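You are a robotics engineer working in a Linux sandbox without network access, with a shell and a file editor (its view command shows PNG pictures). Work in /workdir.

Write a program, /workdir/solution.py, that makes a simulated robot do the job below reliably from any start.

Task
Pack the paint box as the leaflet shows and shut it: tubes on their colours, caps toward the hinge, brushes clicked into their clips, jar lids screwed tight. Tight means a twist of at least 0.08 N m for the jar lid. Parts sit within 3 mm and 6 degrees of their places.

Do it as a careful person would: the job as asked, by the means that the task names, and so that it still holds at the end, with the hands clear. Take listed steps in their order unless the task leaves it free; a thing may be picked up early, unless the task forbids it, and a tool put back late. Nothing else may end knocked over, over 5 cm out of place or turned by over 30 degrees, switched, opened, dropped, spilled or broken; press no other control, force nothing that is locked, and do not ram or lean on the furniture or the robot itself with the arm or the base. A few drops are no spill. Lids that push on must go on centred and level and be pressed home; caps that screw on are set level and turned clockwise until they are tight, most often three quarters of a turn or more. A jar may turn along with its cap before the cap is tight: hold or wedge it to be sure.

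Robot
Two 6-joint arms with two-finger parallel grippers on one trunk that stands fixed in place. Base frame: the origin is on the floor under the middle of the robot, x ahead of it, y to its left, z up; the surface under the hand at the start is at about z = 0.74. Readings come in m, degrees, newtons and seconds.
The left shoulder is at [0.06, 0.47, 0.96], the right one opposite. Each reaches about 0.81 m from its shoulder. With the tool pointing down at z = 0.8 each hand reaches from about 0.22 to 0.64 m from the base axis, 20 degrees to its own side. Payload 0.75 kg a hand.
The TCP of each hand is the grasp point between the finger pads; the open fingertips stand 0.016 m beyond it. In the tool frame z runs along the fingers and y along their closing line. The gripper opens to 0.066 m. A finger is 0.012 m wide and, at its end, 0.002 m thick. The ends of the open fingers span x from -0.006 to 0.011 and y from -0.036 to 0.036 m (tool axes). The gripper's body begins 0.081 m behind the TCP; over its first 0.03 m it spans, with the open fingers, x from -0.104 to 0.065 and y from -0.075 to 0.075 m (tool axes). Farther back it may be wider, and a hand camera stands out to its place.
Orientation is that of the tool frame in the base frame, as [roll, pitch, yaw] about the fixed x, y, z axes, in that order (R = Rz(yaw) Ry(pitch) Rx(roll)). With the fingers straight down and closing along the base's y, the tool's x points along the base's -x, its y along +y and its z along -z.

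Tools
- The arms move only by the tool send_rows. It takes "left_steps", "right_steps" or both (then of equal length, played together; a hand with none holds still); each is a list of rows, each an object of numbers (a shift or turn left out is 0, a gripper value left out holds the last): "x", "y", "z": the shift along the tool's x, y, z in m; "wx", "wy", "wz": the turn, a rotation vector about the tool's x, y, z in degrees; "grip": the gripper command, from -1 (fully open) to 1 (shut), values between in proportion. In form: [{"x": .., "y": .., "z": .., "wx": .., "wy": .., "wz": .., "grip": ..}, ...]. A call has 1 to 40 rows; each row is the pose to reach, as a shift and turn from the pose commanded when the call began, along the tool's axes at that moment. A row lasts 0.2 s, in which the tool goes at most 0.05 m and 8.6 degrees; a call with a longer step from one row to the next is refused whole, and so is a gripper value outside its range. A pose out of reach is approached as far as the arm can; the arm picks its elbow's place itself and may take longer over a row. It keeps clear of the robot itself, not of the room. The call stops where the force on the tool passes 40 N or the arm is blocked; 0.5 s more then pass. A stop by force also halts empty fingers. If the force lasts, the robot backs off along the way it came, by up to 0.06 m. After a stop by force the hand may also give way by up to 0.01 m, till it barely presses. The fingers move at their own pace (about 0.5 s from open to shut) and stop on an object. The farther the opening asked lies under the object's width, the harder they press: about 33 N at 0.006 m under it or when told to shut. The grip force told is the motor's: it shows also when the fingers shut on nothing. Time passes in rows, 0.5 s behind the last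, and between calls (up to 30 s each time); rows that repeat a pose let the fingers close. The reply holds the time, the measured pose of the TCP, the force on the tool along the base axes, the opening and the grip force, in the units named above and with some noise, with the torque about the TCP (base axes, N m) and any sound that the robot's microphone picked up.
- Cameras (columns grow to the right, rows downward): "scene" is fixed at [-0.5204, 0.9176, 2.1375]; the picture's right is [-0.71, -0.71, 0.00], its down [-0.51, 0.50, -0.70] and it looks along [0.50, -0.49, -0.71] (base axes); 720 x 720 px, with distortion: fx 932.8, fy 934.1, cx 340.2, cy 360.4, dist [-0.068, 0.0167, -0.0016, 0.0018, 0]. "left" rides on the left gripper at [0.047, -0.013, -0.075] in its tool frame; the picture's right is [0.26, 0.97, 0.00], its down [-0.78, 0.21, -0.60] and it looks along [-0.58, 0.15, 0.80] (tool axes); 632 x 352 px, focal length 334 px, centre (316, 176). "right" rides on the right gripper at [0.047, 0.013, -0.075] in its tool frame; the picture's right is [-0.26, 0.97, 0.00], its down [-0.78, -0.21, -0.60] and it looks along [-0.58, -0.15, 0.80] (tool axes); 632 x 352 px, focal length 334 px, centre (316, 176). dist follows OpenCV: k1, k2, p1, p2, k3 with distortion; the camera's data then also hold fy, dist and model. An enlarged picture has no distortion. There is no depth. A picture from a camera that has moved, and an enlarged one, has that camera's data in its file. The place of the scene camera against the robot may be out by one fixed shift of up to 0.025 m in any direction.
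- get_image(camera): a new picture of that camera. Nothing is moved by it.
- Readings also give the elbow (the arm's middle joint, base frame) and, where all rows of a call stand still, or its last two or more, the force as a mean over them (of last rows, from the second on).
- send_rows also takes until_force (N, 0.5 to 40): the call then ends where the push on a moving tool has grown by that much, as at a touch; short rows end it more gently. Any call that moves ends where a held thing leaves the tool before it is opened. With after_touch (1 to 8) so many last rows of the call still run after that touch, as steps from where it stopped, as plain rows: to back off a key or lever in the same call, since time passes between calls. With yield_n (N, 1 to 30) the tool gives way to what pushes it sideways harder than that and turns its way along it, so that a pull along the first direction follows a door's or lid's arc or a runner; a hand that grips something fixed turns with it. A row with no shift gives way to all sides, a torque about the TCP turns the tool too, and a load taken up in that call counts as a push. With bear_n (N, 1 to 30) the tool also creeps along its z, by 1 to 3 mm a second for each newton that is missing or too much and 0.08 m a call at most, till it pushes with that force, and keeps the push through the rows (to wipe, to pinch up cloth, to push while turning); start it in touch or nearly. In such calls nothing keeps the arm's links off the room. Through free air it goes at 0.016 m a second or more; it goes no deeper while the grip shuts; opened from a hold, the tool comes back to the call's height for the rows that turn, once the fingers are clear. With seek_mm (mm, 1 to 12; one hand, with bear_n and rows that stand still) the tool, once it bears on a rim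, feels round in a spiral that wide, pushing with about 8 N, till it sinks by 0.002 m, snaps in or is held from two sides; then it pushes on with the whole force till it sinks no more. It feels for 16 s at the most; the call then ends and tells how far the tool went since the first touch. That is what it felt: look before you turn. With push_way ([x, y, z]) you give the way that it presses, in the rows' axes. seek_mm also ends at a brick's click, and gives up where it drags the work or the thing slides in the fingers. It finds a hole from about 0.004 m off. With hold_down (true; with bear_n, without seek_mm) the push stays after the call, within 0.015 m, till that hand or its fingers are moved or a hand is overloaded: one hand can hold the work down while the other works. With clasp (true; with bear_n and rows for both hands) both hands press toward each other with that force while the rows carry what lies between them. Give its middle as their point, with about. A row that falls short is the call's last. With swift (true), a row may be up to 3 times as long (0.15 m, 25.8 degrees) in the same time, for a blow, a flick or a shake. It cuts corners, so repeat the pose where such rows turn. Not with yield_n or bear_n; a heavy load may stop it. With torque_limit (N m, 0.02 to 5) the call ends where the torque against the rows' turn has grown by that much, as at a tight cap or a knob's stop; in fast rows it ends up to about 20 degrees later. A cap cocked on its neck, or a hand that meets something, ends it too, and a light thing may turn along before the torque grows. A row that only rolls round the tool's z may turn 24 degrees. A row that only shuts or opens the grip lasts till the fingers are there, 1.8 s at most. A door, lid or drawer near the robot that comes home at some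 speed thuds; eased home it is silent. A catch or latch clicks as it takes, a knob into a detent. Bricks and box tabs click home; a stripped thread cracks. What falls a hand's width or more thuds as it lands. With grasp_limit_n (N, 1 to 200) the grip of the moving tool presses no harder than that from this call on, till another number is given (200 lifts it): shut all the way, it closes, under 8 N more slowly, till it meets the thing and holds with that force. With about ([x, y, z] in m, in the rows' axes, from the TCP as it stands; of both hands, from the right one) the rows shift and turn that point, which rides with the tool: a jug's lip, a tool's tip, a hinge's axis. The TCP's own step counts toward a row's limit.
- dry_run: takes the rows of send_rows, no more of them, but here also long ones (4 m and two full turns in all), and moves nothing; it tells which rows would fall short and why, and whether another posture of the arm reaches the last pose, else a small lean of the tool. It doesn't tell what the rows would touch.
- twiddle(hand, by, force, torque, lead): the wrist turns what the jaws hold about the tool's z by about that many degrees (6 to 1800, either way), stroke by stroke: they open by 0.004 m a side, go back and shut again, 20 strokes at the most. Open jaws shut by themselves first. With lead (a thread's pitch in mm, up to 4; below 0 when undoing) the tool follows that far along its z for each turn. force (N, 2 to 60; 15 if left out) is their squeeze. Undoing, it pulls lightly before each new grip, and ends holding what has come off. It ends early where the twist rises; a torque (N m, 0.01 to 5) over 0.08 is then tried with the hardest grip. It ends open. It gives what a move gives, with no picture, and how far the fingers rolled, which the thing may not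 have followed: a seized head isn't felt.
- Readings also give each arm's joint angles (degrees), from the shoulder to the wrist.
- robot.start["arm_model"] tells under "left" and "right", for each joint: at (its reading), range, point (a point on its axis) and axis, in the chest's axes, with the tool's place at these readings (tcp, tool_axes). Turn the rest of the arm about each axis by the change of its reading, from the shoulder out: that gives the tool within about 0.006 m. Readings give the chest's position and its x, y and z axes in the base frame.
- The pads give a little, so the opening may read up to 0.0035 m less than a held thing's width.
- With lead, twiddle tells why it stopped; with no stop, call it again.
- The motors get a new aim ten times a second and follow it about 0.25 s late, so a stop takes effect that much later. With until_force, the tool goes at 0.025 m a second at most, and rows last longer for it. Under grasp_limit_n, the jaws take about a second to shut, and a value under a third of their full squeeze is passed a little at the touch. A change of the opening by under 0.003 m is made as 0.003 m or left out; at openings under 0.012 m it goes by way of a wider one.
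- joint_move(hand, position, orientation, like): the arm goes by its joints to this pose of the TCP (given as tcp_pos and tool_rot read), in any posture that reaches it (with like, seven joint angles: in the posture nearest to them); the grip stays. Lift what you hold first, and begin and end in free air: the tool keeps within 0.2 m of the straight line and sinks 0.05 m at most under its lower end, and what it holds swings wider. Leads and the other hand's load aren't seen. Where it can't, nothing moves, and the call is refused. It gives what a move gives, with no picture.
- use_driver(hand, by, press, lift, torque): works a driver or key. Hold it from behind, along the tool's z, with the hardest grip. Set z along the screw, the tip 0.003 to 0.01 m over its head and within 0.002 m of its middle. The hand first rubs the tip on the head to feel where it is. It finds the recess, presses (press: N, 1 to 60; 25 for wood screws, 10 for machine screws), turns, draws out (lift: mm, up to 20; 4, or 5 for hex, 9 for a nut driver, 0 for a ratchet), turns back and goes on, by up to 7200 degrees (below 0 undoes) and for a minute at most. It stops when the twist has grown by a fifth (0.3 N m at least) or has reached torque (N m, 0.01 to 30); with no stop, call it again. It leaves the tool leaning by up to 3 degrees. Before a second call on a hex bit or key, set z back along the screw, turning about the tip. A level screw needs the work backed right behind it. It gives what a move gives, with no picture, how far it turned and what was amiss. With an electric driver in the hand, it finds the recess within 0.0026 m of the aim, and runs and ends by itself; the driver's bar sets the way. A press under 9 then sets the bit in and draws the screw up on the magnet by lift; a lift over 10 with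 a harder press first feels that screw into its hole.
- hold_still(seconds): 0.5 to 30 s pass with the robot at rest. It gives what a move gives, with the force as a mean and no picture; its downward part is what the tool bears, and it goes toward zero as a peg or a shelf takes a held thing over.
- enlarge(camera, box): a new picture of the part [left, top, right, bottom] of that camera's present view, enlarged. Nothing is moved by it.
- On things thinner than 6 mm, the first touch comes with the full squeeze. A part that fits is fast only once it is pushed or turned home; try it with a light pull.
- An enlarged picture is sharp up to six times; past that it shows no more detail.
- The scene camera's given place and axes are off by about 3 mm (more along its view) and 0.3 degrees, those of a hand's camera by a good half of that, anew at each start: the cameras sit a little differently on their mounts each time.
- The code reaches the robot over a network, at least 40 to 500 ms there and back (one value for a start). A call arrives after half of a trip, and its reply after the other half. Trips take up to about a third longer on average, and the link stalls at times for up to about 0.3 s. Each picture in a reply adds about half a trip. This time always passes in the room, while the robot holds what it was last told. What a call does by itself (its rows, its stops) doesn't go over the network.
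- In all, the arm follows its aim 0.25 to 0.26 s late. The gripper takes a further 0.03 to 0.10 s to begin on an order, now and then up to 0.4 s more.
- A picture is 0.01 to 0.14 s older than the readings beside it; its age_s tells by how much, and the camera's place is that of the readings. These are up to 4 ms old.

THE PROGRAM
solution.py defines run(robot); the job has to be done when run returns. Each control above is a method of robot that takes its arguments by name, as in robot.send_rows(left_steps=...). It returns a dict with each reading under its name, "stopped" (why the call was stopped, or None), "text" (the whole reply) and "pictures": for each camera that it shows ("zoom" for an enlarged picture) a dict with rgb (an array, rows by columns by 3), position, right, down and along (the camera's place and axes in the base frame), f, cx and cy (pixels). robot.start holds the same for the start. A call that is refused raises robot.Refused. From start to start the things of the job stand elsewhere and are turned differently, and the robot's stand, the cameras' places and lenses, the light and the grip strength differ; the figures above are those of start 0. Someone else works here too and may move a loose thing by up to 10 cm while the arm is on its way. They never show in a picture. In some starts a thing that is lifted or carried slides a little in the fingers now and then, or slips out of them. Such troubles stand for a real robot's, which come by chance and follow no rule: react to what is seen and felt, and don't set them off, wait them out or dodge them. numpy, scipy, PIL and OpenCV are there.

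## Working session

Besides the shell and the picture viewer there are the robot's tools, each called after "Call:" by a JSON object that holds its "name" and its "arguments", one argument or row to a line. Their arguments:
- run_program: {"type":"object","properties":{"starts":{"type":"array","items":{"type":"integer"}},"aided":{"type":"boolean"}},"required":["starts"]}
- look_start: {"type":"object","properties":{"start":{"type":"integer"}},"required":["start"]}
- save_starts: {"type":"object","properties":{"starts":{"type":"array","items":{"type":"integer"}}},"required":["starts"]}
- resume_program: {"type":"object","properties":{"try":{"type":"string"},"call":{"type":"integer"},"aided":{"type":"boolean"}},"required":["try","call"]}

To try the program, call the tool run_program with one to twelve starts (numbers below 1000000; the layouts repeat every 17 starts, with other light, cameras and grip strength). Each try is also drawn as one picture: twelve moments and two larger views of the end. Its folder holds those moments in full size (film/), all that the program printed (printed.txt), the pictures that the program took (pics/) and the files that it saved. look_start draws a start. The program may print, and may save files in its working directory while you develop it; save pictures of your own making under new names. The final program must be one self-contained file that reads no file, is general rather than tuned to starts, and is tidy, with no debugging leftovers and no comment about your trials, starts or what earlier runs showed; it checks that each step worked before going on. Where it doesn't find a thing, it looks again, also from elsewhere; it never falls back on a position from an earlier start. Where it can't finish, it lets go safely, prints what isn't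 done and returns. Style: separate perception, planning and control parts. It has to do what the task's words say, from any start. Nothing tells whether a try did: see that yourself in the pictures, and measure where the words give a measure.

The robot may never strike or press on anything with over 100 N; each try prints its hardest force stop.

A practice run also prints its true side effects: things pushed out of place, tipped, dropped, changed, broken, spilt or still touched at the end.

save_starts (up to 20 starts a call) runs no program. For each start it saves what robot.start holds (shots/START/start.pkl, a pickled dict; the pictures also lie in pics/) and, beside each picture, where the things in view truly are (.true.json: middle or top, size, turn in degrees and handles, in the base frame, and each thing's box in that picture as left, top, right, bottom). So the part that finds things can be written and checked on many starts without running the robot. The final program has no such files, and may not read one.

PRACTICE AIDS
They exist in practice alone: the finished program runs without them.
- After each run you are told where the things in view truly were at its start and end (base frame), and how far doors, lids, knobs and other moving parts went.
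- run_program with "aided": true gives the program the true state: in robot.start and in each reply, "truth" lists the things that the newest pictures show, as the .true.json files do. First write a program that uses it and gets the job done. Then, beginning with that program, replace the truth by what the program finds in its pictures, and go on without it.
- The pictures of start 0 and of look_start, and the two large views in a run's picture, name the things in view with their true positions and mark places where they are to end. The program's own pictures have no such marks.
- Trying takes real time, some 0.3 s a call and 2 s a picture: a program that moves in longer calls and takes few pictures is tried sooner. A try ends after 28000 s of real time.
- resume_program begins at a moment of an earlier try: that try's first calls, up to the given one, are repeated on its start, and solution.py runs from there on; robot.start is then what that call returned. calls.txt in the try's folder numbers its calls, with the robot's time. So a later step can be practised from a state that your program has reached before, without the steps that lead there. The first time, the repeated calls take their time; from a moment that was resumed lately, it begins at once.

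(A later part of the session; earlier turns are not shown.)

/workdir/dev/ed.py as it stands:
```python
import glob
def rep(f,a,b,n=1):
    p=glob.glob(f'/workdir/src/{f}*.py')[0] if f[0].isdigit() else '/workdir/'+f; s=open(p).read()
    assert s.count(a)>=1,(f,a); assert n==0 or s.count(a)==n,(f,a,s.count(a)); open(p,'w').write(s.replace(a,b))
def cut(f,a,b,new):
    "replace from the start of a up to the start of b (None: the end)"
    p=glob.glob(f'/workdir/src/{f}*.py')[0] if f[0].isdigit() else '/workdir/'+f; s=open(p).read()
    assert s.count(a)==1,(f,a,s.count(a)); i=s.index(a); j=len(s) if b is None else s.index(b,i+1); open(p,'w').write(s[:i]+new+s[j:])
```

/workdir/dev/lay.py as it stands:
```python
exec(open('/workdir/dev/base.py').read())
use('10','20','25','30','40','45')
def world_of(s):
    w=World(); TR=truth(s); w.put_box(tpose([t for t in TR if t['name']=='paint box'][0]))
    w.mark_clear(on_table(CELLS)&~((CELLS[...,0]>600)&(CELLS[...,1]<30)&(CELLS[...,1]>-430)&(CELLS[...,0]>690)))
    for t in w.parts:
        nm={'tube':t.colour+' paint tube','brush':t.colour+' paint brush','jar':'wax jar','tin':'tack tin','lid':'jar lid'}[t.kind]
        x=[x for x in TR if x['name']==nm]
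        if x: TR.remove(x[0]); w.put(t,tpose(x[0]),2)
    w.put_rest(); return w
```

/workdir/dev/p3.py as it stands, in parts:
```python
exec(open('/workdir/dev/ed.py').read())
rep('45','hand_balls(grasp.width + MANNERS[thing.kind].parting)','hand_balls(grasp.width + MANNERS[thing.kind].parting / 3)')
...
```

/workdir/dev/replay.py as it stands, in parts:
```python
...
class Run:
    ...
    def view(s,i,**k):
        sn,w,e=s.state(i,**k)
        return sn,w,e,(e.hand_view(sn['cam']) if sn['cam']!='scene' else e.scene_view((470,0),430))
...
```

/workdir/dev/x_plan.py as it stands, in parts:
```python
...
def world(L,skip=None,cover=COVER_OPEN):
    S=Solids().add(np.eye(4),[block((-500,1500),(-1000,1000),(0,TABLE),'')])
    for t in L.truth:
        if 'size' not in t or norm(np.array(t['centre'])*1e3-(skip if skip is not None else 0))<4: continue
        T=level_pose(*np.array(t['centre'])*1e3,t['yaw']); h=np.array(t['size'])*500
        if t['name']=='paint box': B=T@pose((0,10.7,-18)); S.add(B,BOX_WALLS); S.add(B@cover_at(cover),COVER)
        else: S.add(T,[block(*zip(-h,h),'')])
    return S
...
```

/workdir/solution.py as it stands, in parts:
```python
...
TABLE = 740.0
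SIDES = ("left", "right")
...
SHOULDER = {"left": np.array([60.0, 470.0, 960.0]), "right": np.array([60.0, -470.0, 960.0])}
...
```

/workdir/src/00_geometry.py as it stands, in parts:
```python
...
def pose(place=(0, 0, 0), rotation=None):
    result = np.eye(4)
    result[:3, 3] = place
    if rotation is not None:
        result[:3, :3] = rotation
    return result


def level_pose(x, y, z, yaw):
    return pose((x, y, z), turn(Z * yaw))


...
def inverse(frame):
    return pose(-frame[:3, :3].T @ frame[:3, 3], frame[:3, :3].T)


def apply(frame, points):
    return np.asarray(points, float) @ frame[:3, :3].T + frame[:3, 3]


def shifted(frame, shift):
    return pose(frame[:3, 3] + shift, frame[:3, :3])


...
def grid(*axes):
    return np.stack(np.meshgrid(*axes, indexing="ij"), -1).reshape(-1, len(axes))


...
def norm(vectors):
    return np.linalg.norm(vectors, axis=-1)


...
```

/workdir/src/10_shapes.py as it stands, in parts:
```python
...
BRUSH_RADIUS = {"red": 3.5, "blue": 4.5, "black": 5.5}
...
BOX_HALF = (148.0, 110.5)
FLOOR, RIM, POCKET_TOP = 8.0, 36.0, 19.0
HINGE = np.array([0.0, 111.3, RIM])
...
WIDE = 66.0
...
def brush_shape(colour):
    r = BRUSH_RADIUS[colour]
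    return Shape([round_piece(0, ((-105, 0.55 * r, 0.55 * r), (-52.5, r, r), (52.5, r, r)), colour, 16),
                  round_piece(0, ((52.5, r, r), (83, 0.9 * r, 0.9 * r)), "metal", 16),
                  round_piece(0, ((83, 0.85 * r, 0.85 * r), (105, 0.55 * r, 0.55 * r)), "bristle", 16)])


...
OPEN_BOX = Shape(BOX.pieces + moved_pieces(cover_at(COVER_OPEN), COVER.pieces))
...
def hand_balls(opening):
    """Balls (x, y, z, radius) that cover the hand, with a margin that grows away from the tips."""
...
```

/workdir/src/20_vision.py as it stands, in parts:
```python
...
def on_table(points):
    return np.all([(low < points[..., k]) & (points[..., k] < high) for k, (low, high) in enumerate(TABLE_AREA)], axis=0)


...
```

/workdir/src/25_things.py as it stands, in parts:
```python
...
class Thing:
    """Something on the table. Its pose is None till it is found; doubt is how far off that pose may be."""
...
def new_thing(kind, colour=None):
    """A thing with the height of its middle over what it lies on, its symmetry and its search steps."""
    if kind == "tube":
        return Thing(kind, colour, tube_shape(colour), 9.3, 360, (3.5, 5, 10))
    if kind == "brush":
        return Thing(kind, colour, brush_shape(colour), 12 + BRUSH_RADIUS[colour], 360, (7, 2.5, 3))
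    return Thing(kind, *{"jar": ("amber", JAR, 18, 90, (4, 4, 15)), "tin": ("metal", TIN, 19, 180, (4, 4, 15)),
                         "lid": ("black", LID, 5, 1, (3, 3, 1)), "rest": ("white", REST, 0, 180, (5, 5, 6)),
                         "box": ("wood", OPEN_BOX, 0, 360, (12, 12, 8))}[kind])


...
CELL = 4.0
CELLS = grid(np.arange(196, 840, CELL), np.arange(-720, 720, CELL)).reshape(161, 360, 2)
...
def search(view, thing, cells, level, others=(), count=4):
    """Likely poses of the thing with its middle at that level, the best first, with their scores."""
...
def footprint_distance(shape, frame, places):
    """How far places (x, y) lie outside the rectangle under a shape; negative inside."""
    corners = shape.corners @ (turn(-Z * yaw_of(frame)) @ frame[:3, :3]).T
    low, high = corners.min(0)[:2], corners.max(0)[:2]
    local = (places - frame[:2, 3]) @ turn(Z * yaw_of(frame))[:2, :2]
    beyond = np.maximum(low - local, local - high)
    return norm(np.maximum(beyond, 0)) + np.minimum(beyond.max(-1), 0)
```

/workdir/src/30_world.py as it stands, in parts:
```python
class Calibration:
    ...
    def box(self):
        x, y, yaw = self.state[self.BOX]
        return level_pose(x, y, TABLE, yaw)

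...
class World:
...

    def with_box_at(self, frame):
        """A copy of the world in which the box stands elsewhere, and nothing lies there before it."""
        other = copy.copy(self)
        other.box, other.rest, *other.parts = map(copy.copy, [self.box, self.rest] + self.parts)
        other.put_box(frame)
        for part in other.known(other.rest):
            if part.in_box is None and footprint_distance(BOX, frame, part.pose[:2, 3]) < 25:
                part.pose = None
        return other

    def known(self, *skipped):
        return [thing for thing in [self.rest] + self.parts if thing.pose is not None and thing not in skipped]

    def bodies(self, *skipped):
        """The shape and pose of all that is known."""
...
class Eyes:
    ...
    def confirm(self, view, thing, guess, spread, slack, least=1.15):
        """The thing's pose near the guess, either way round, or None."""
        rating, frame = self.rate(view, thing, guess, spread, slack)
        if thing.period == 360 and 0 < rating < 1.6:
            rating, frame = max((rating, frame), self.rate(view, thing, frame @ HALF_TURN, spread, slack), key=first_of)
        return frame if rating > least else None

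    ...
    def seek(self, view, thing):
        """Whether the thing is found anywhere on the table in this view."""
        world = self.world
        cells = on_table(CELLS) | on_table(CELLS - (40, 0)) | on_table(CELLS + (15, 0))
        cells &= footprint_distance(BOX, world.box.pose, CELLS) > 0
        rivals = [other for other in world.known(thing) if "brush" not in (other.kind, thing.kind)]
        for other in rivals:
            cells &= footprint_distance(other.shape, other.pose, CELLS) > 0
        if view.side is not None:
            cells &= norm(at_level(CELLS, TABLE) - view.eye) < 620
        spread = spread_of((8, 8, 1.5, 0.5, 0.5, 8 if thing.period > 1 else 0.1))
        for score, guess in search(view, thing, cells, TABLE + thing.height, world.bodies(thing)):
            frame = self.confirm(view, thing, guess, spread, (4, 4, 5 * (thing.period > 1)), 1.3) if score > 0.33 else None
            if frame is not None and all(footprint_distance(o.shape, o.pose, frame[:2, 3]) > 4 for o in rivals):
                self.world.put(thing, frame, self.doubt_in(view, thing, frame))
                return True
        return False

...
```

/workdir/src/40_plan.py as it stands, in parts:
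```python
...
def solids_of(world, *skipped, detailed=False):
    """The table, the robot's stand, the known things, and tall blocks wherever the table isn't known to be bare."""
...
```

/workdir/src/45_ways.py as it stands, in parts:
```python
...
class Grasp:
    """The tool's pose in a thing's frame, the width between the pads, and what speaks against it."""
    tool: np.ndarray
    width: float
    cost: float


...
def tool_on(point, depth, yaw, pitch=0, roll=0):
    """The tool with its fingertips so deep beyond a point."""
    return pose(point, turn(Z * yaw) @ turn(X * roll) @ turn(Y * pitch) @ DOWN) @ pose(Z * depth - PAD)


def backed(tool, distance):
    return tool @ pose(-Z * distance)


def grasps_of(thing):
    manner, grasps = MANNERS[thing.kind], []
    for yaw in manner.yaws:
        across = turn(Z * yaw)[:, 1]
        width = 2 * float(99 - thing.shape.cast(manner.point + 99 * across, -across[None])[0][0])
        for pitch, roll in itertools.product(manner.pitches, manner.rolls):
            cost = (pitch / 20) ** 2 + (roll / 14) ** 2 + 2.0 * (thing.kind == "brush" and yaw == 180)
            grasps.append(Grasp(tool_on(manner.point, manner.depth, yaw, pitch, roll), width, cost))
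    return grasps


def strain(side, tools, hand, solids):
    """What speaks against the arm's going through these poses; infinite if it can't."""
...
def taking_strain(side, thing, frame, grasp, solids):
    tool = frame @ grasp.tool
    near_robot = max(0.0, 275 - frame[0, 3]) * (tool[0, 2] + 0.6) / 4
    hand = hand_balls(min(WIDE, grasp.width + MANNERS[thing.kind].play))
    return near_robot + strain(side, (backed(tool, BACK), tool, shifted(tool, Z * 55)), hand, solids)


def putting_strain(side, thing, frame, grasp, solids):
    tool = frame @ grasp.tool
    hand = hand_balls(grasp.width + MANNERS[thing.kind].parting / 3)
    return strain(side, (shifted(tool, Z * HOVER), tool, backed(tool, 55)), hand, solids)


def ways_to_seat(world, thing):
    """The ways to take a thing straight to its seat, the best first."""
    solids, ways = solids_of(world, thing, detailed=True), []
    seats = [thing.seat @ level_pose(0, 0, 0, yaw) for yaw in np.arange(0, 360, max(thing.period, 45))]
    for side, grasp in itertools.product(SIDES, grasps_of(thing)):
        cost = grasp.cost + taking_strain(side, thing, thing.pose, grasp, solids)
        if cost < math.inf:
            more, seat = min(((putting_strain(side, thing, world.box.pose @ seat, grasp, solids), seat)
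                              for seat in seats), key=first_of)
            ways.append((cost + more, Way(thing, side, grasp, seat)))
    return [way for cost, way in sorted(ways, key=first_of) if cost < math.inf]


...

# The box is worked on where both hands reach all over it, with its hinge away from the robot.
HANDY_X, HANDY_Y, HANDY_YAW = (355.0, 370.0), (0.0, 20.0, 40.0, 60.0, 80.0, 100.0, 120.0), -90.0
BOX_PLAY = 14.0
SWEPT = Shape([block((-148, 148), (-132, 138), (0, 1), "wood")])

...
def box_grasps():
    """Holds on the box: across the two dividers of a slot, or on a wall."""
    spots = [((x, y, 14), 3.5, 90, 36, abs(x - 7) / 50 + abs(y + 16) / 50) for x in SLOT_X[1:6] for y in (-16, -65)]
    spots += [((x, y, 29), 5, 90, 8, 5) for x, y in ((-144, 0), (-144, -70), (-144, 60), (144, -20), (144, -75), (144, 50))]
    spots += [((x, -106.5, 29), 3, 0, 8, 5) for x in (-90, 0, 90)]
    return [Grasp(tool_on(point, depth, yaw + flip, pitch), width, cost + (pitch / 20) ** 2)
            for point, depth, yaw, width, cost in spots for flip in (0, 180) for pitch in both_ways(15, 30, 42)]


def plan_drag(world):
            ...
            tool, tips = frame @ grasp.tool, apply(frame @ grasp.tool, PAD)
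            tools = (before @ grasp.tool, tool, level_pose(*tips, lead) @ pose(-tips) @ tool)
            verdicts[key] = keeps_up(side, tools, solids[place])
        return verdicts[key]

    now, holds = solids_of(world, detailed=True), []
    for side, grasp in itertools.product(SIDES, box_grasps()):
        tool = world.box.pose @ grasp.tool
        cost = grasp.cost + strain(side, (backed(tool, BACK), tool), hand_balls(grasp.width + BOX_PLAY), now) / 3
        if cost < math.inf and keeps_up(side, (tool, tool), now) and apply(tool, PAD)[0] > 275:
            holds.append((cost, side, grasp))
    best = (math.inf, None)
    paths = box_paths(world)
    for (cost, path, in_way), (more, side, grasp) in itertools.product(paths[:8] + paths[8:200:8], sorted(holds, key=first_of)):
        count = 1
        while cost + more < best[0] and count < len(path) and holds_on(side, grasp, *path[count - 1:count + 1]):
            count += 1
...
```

```bash
cd /workdir && cat > dev/p4.py <<'E'
exec(open('/workdir/dev/ed.py').read())
cut('45','def ways_to_seat','# The box is worked on','''def seatings(world, thing, solids):
    """The hands and grasps with which a thing can be put into its seat, as ways with their costs."""
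    seats = [thing.seat @ level_pose(0, 0, 0, yaw) for yaw in np.arange(0, 360, max(thing.period, 45))]
    for side, grasp in itertools.product(SIDES, grasps_of(thing)):
        cost, seat = min(((putting_strain(side, thing, world.box.pose @ seat, grasp, solids), seat) for seat in seats), key=first_of)
        if cost < math.inf:
            yield cost + grasp.cost, Way(thing, side, grasp, seat)


def ways_to_seat(world, thing):
    """The ways to take a thing straight to its seat, the best first."""
    solids = solids_of(world, thing, detailed=True)
    ways = [(cost + taking_strain(way.side, thing, thing.pose, way.grasp, solids), way)
            for cost, way in seatings(world, thing, solids)]
    return [way for cost, way in sorted(ways, key=first_of) if cost < math.inf]


def free_poses(world, thing, sides, box_poses):
    """Poses on bare table, clear of the box at all these poses, those within easy reach of the hands first."""
    room = ndimage.distance_transform_edt(on_table(CELLS) & ~world.clutter) * CELL
    for shape, frame in [(other.shape, other.pose) for other in world.known(thing)] + [(OPEN_BOX, b) for b in box_poses]:
        room = np.minimum(room, footprint_distance(shape, frame, CELLS))
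    places = grid(np.arange(290, 680, 20), np.arange(-600, 601, 20), np.arange(0, 360, 30))
    probes = grid(*(np.linspace(-half, half, 2 + int(half / 12)) for half in thing.shape.half[:2])) @ (1, 1j)
    probes = (places[:, :2] @ (1, 1j))[:, None] + np.exp(1j * np.radians(places[:, 2:])) * probes
    cells = (np.array([probes.real, probes.imag]) - CELLS[0, 0, :, None, None]) / CELL
    room = ndimage.map_coordinates(room, cells, order=1).min(1)
    cost = 0.15 * norm(places[:, :2] - world.box.pose[:2, 3]) + 4 * np.maximum(45 - room, 0)
    cost += sum(np.abs(norm(places[:, :2] - SHOULDER[side][:2]) - 400) ** 2 / 120 for side in sides)
    best = [k for k in np.argsort(cost) if room[k] > 22]
    return [level_pose(x, y, TABLE + thing.height, yaw) for x, y, yaw in places[best[:120] + best[120:1500:7]]]


def ways_aside(world, thing, box_poses, takings=None):
    """Ways to a free spot from where the thing can go to its seat once the box is at the last of these poses."""
    later = world.with_box_at(box_poses[-1])
    solids, solids_later = (solids_of(each, each.parts[world.parts.index(thing)], detailed=True) for each in (world, later))
    onward = [way for _, way in sorted(seatings(later, thing, solids_later), key=first_of)[:16]]
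    if takings is None:
        takings = [(grasp.cost + taking_strain(side, thing, thing.pose, grasp, solids), side, grasp)
                   for side, grasp in itertools.product(SIDES, grasps_of(thing))]

    @functools.cache
    def goals(side):
        return free_poses(world, thing, (side, onward[0].side if onward else side), box_poses)

    @functools.cache
    def leads_on(side, index):
        return not onward or any(taking_strain(way.side, thing, goals(side)[index], way.grasp, solids_later) < 6
                                 for way in onward)

    for _, side, grasp in sorted((entry for entry in takings if entry[0] < math.inf), key=first_of)[:16]:
        for index, goal in enumerate(goals(side)):
            if putting_strain(side, thing, goal, grasp, solids) < 6 and leads_on(side, index):
                yield Way(thing, side, grasp, goal)
                break


''')
rep('45','''    """The tool's pose in a thing's frame, the width between the pads, and what speaks against it."""
    tool: np.ndarray
    width: float
''','''    """The tool's pose in a thing's frame, the width between the pads, the opening to come with, and a cost."""
    tool: np.ndarray
    width: float
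    opening: float
''')
rep('45','''            grasps.append(Grasp(tool_on(manner.point, manner.depth, yaw, pitch, roll), width, cost))''','''            tool = tool_on(manner.point, manner.depth - abs(roll) / 30, yaw, pitch, roll)
            grasps.append(Grasp(tool, width, min(WIDE, width + manner.play - abs(roll) / 4), cost))''')
rep('45','''    hand = hand_balls(min(WIDE, grasp.width + MANNERS[thing.kind].play))
    return near_robot + strain(side, (backed(tool, BACK), tool, shifted(tool, Z * 55)), hand, solids)''','''    return near_robot + strain(side, (backed(tool, BACK), tool, shifted(tool, Z * 55)), hand_balls(grasp.opening), solids)''')
rep('45','BOX_PLAY = 14.0\n','')
rep('45','hand_balls(grasp.width + BOX_PLAY)','hand_balls(grasp.opening)')
rep('45','yaw + flip, pitch), width, cost','yaw + flip, pitch), width, width + 15, cost')
rep('25','        return Thing(kind, colour, brush_shape(colour), 12 + BRUSH_RADIUS[colour], 360','        return Thing(kind, colour, brush_shape(colour), BRUSH_RADIUS[colour], 360')
cut('30','        for score, guess in search(view','            frame = self.confirm(view, thing, guess, spread, (4, 4','''        found = search(view, thing, cells, TABLE + thing.height + REST_HEIGHT * (thing.kind == "brush"), world.bodies(thing))
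        for score, guess in found:
            if thing.kind == "brush" and world.rest.pose is not None and not world.on_rest(guess):
                sight = guess[:3, 3] - view.eye
                guess = shifted(guess, -sight * REST_HEIGHT / sight[2])
''')
rep('30','    def with_box_at','''    def on_rest(self, frame):
        return (np.abs(apply(inverse(self.rest.pose), frame[:3, 3])[:2]) < (45, 52)).all()

    def with_box_at''')
rep('10','FLOOR, RIM, POCKET_TOP = 8.0, 36.0, 19.0','FLOOR, RIM, POCKET_TOP, REST_HEIGHT = 8.0, 36.0, 19.0, 12.0')
E
python3 dev/p4.py
(python3 dev/t7.py 0 1 2 3 4 5 6 7 8 > tmp/o1.txt 2>&1 &  python3 dev/t7.py 9 10 11 12 13 14 15 16 > tmp/o2.txt 2>&1; wait); cat tmp/o1.txt tmp/o2.txt | sed 's/array//g;s/  */ /g' | grep -v aside | cut -c1-330; grep -c aside tmp/o?.txt;  grep None tmp/o?.txt | grep aside
```

```text
== 0 [466.66 5.93] -85 missing []
 drag left [-59. -16.] t0 3 of 3 [370. 40.] -90 6s
 [relay white tube [344. 230.] [470. 540.]] l16/5 l0/37 l0/36 l0/33 l8/20 l35/2 l8/5 r20/21 r26/15 r28/10 r8/32 r0/18 r0/28 r12/40 r0/70 ('left', [-1, 195, 45, -1]) 27s
== 1 [468.7 -34.19] -91 missing []
 drag right [ 40. -16.] t0 3 of 3 [370. 0.] -90 3s
 l16/10 l0/50 l24/5 l0/39 l8/24 l8/17 l8/14 r15/36 r17/24 r20/14 r16/6 r0/21 r25/4 r0/56 r0/54 ('left', [-1, 195, 45, -1]) 25s
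== 2 [502.7 13.81] -91 missing []
 drag left [-92. -16.] t0 4 of 4 [370. 40.] -90 3s
 FAIL AttributeError("'NoneType' object has no attribute 'goal'") ['[relay white tube [585. 222.] [290. 240.]]', 'l16/4', 'l0/47', 'l24/10', 'l0/29', 'l0/29', 'l0/29', 'l12/21', 'r17/2', 'r25/1', '[relay black brush [ 547. -219.] None]']
== 3 [562.3 -14.62] -173 missing []
 drag right [144. -20.] t0 11 of 11 [370. 20.] -90 6s
 l16/6 l0/36 l0/20 r8/29 l0/31 l0/24 l8/11 r17/28 r20/17 r28/11 r8/17 r0/34 r0/29 r0/49 r0/62 ('left', [-1, 195, 45, -1]) 27s
== 4 [498.6 -76.51] -82 missing []
 drag right [ 7. -16.] t0 5 of 5 [370. 0.] -90 3s
 r20/4 l12/17 l0/36 l0/22 l0/27 l8/18 l8/14 r15/37 r17/24 r20/14 r8/29 r0/24 r0/21 r0/63 r0/54 ('left', [-1, 195, 45, -1]) 26s
== 5 [576.81 27.7 ] 1 missing []
 drag left [-144. 0.] t0 6 of 6 [370. 40.] -90 4s
 l16/12 l0/37 l0/27 l0/47 l0/28 l14/4 l8/19 r20/28 r26/21 r28/10 r8/29 r0/21 r0/27 r0/46 r0/62 ('left', [-1, 195, 45, -1]) 27s
== 6 [515.3 -43.19] 91 missing ['lid']
 drag left [144. -21.] t15 10 of 20 [460. 140.] 163 13s
 drag left [ 7. -16.] t0 10 of 10 [370. 40.] -90 14s
 l16/12 l8/14 l24/11 l0/41 l0/32 l8/27 l8/18 r20/8 r25/5 r25/5 r8/30 r16/4 r0/18 r0/69 ('left', [-1, 195, 45, -1]) 30s
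== 7 [524.7 -67. ] -90 missing []
 drag right [ 7. -65.] t0 6 of 6 [370. 40.] -90 7s
 FAIL AttributeError("'NoneType' object has no attribute 'goal'") ['[relay white tube [635. 151.] None]']
== 8 [569.31 -45.63] 88 missing []
 drag right [-144. 0.] t0 11 of 17 [425. -20.] -19 4s
 drag right [ 7. -65.] t0 4 of 4 [370. 40.] -90 5s
 FAIL AttributeError("'NoneType' object has no attribute 'goal'") ['[relay white tube [722. 221.] None]']
== 9 [533.31 70.56] 87 missing []
 drag left [144. -20.] t0 13 of 17 [425. 100.] -123 9s
 drag left [ 7. -16.] t0 3 of 3 [355. 40.] -90 10s
 l25/1 l0/33 l0/30 l0/29 l0/19 l0/26 l0/19 r17/13 r20/8 r25/7 r8/21 r0/24 r0/15 r0/68 r0/70 ('left', [-1, 195, 45, -1]) 31s
== 10 [511.62 24.41] 104 missing []
 drag left [144. -19.] t15 18 of 18 [355. 80.] -90 18s
 l16/1 l0/45 l0/32 l0/38 l0/20 l12/29 l0/24 r28/14 r26/6 r28/5 r0/20 r0/32 r0/34 r0/71 r0/61 ('left', [-1, 195, 45, -1]) 40s
== 11 [459.7 127.19] -89 missing []
 drag left [ 7. -16.] t0 3 of 3 [355. 120.] -90 1s
 FAIL AttributeError("'NoneType' object has no attribute 'goal'") ['l16/6', 'l12/28', 'l0/31', 'l0/27', 'l24/4', 'l8/24', 'l0/38', 'r36/12', 'l34/7', '[relay black brush [ 360. -134.] None]']
== 12 [375.69 74.37] -88 missing []
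 FAIL AttributeError("'NoneType' object has no attribute 'goal'") ['l16/6', 'l0/45', '[relay orange tube [670. 205.] None]']
== 13 [423.7 6.19] -89 missing []
 drag right [ 40. -16.] t0 2 of 2 [355. 0.] -90 4s
 l16/4 l12/32 l0/45 l0/25 l0/29 l12/1 l8/11 r15/39 r15/26 r17/15 r35/23 r0/26 r0/18 r12/55 r0/34 ('left', [-1, 195, 45, -1]) 25s
== 14 [521.33 59.57] 9 missing []
 drag left [-92. -16.] t0 6 of 6 [370. 120.] -90 4s
 FAIL AttributeError("'NoneType' object has no attribute 'goal'") ['l20/3', 'l0/46', 'l0/33', 'l12/20', 'l0/48', '[relay blue tube [576. 258.] None]']
== 15 [450.6 62.51] -98 missing []
 drag left [ 7. -16.] t0 3 of 3 [355. 40.] -90 3s
 [relay white tube [274. 561.] [390. 240.]] l16/4 l0/17 l0/34 l0/33 l0/22 l0/34 l12/15 r17/23 r20/13 r28/16 r8/24 r0/32 r16/25 r0/66 r0/62 ('left', [-1, 195, 45, -1]) 27s
== 16 [406.63 -35.69] 178 missing []
 drag left [ 7. -65.] t0 11 of 11 [370. 40.] -90 6s
 l16/8 l12/42 l0/43 l0/38 l8/27 l8/9 l8/22 r20/25 r26/17 r28/9 r8/17 r8/28 r0/22 r12/28 r0/58 ('left', [-1, 195, 45, -1]) 27s
tmp/o1.txt:17
tmp/o2.txt:13
```

```bash
cd /workdir && ls && wc -l src/*.py dev/*.py
```

```text
dev
pics
runs
shots
solution.py
src
start0
tmp
   157 src/00_geometry.py
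   185 src/10_shapes.py
   274 src/20_vision.py
   118 src/25_things.py
   359 src/30_world.py
   116 src/40_plan.py
   298 src/45_ways.py
   181 src/50_control.py
    85 src/60_job.py
    33 dev/base.py
    41 dev/dbg.py
    10 dev/e1.py
    22 dev/e2.py
    24 dev/e3.py
    25 dev/e4.py
    13 dev/e5.py
    23 dev/e6.py
     8 dev/ed.py
    58 dev/fingerfit.py
   108 dev/fitbox.py
    25 dev/kfit.py
    16 dev/lagfit.py
    10 dev/lay.py
    85 dev/lib0.py
    21 dev/meas.py
    13 dev/mont.py
   156 dev/p1.py
   232 dev/p2.py
     5 dev/p3.py
    87 dev/p4.py
    12 dev/plot.py
    23 dev/plotlay.py
     5 dev/r0.py
     6 dev/r1.py
    41 dev/replay.py
     4 dev/t1.py
    19 dev/t2.py
    28 dev/t3.py
    18 dev/t4.py
    32 dev/t5.py
     8 dev/t6.py
    21 dev/t7.py
     7 dev/t8.py
    25 dev/t_search.py
    24 dev/util.py
    13 dev/x1.py
    21 dev/x2.py
    17 dev/x3.py
    39 dev/x4.py
    44 dev/x5.py
    78 dev/x_arm.py
    84 dev/x_plan.py
  3357 total
```

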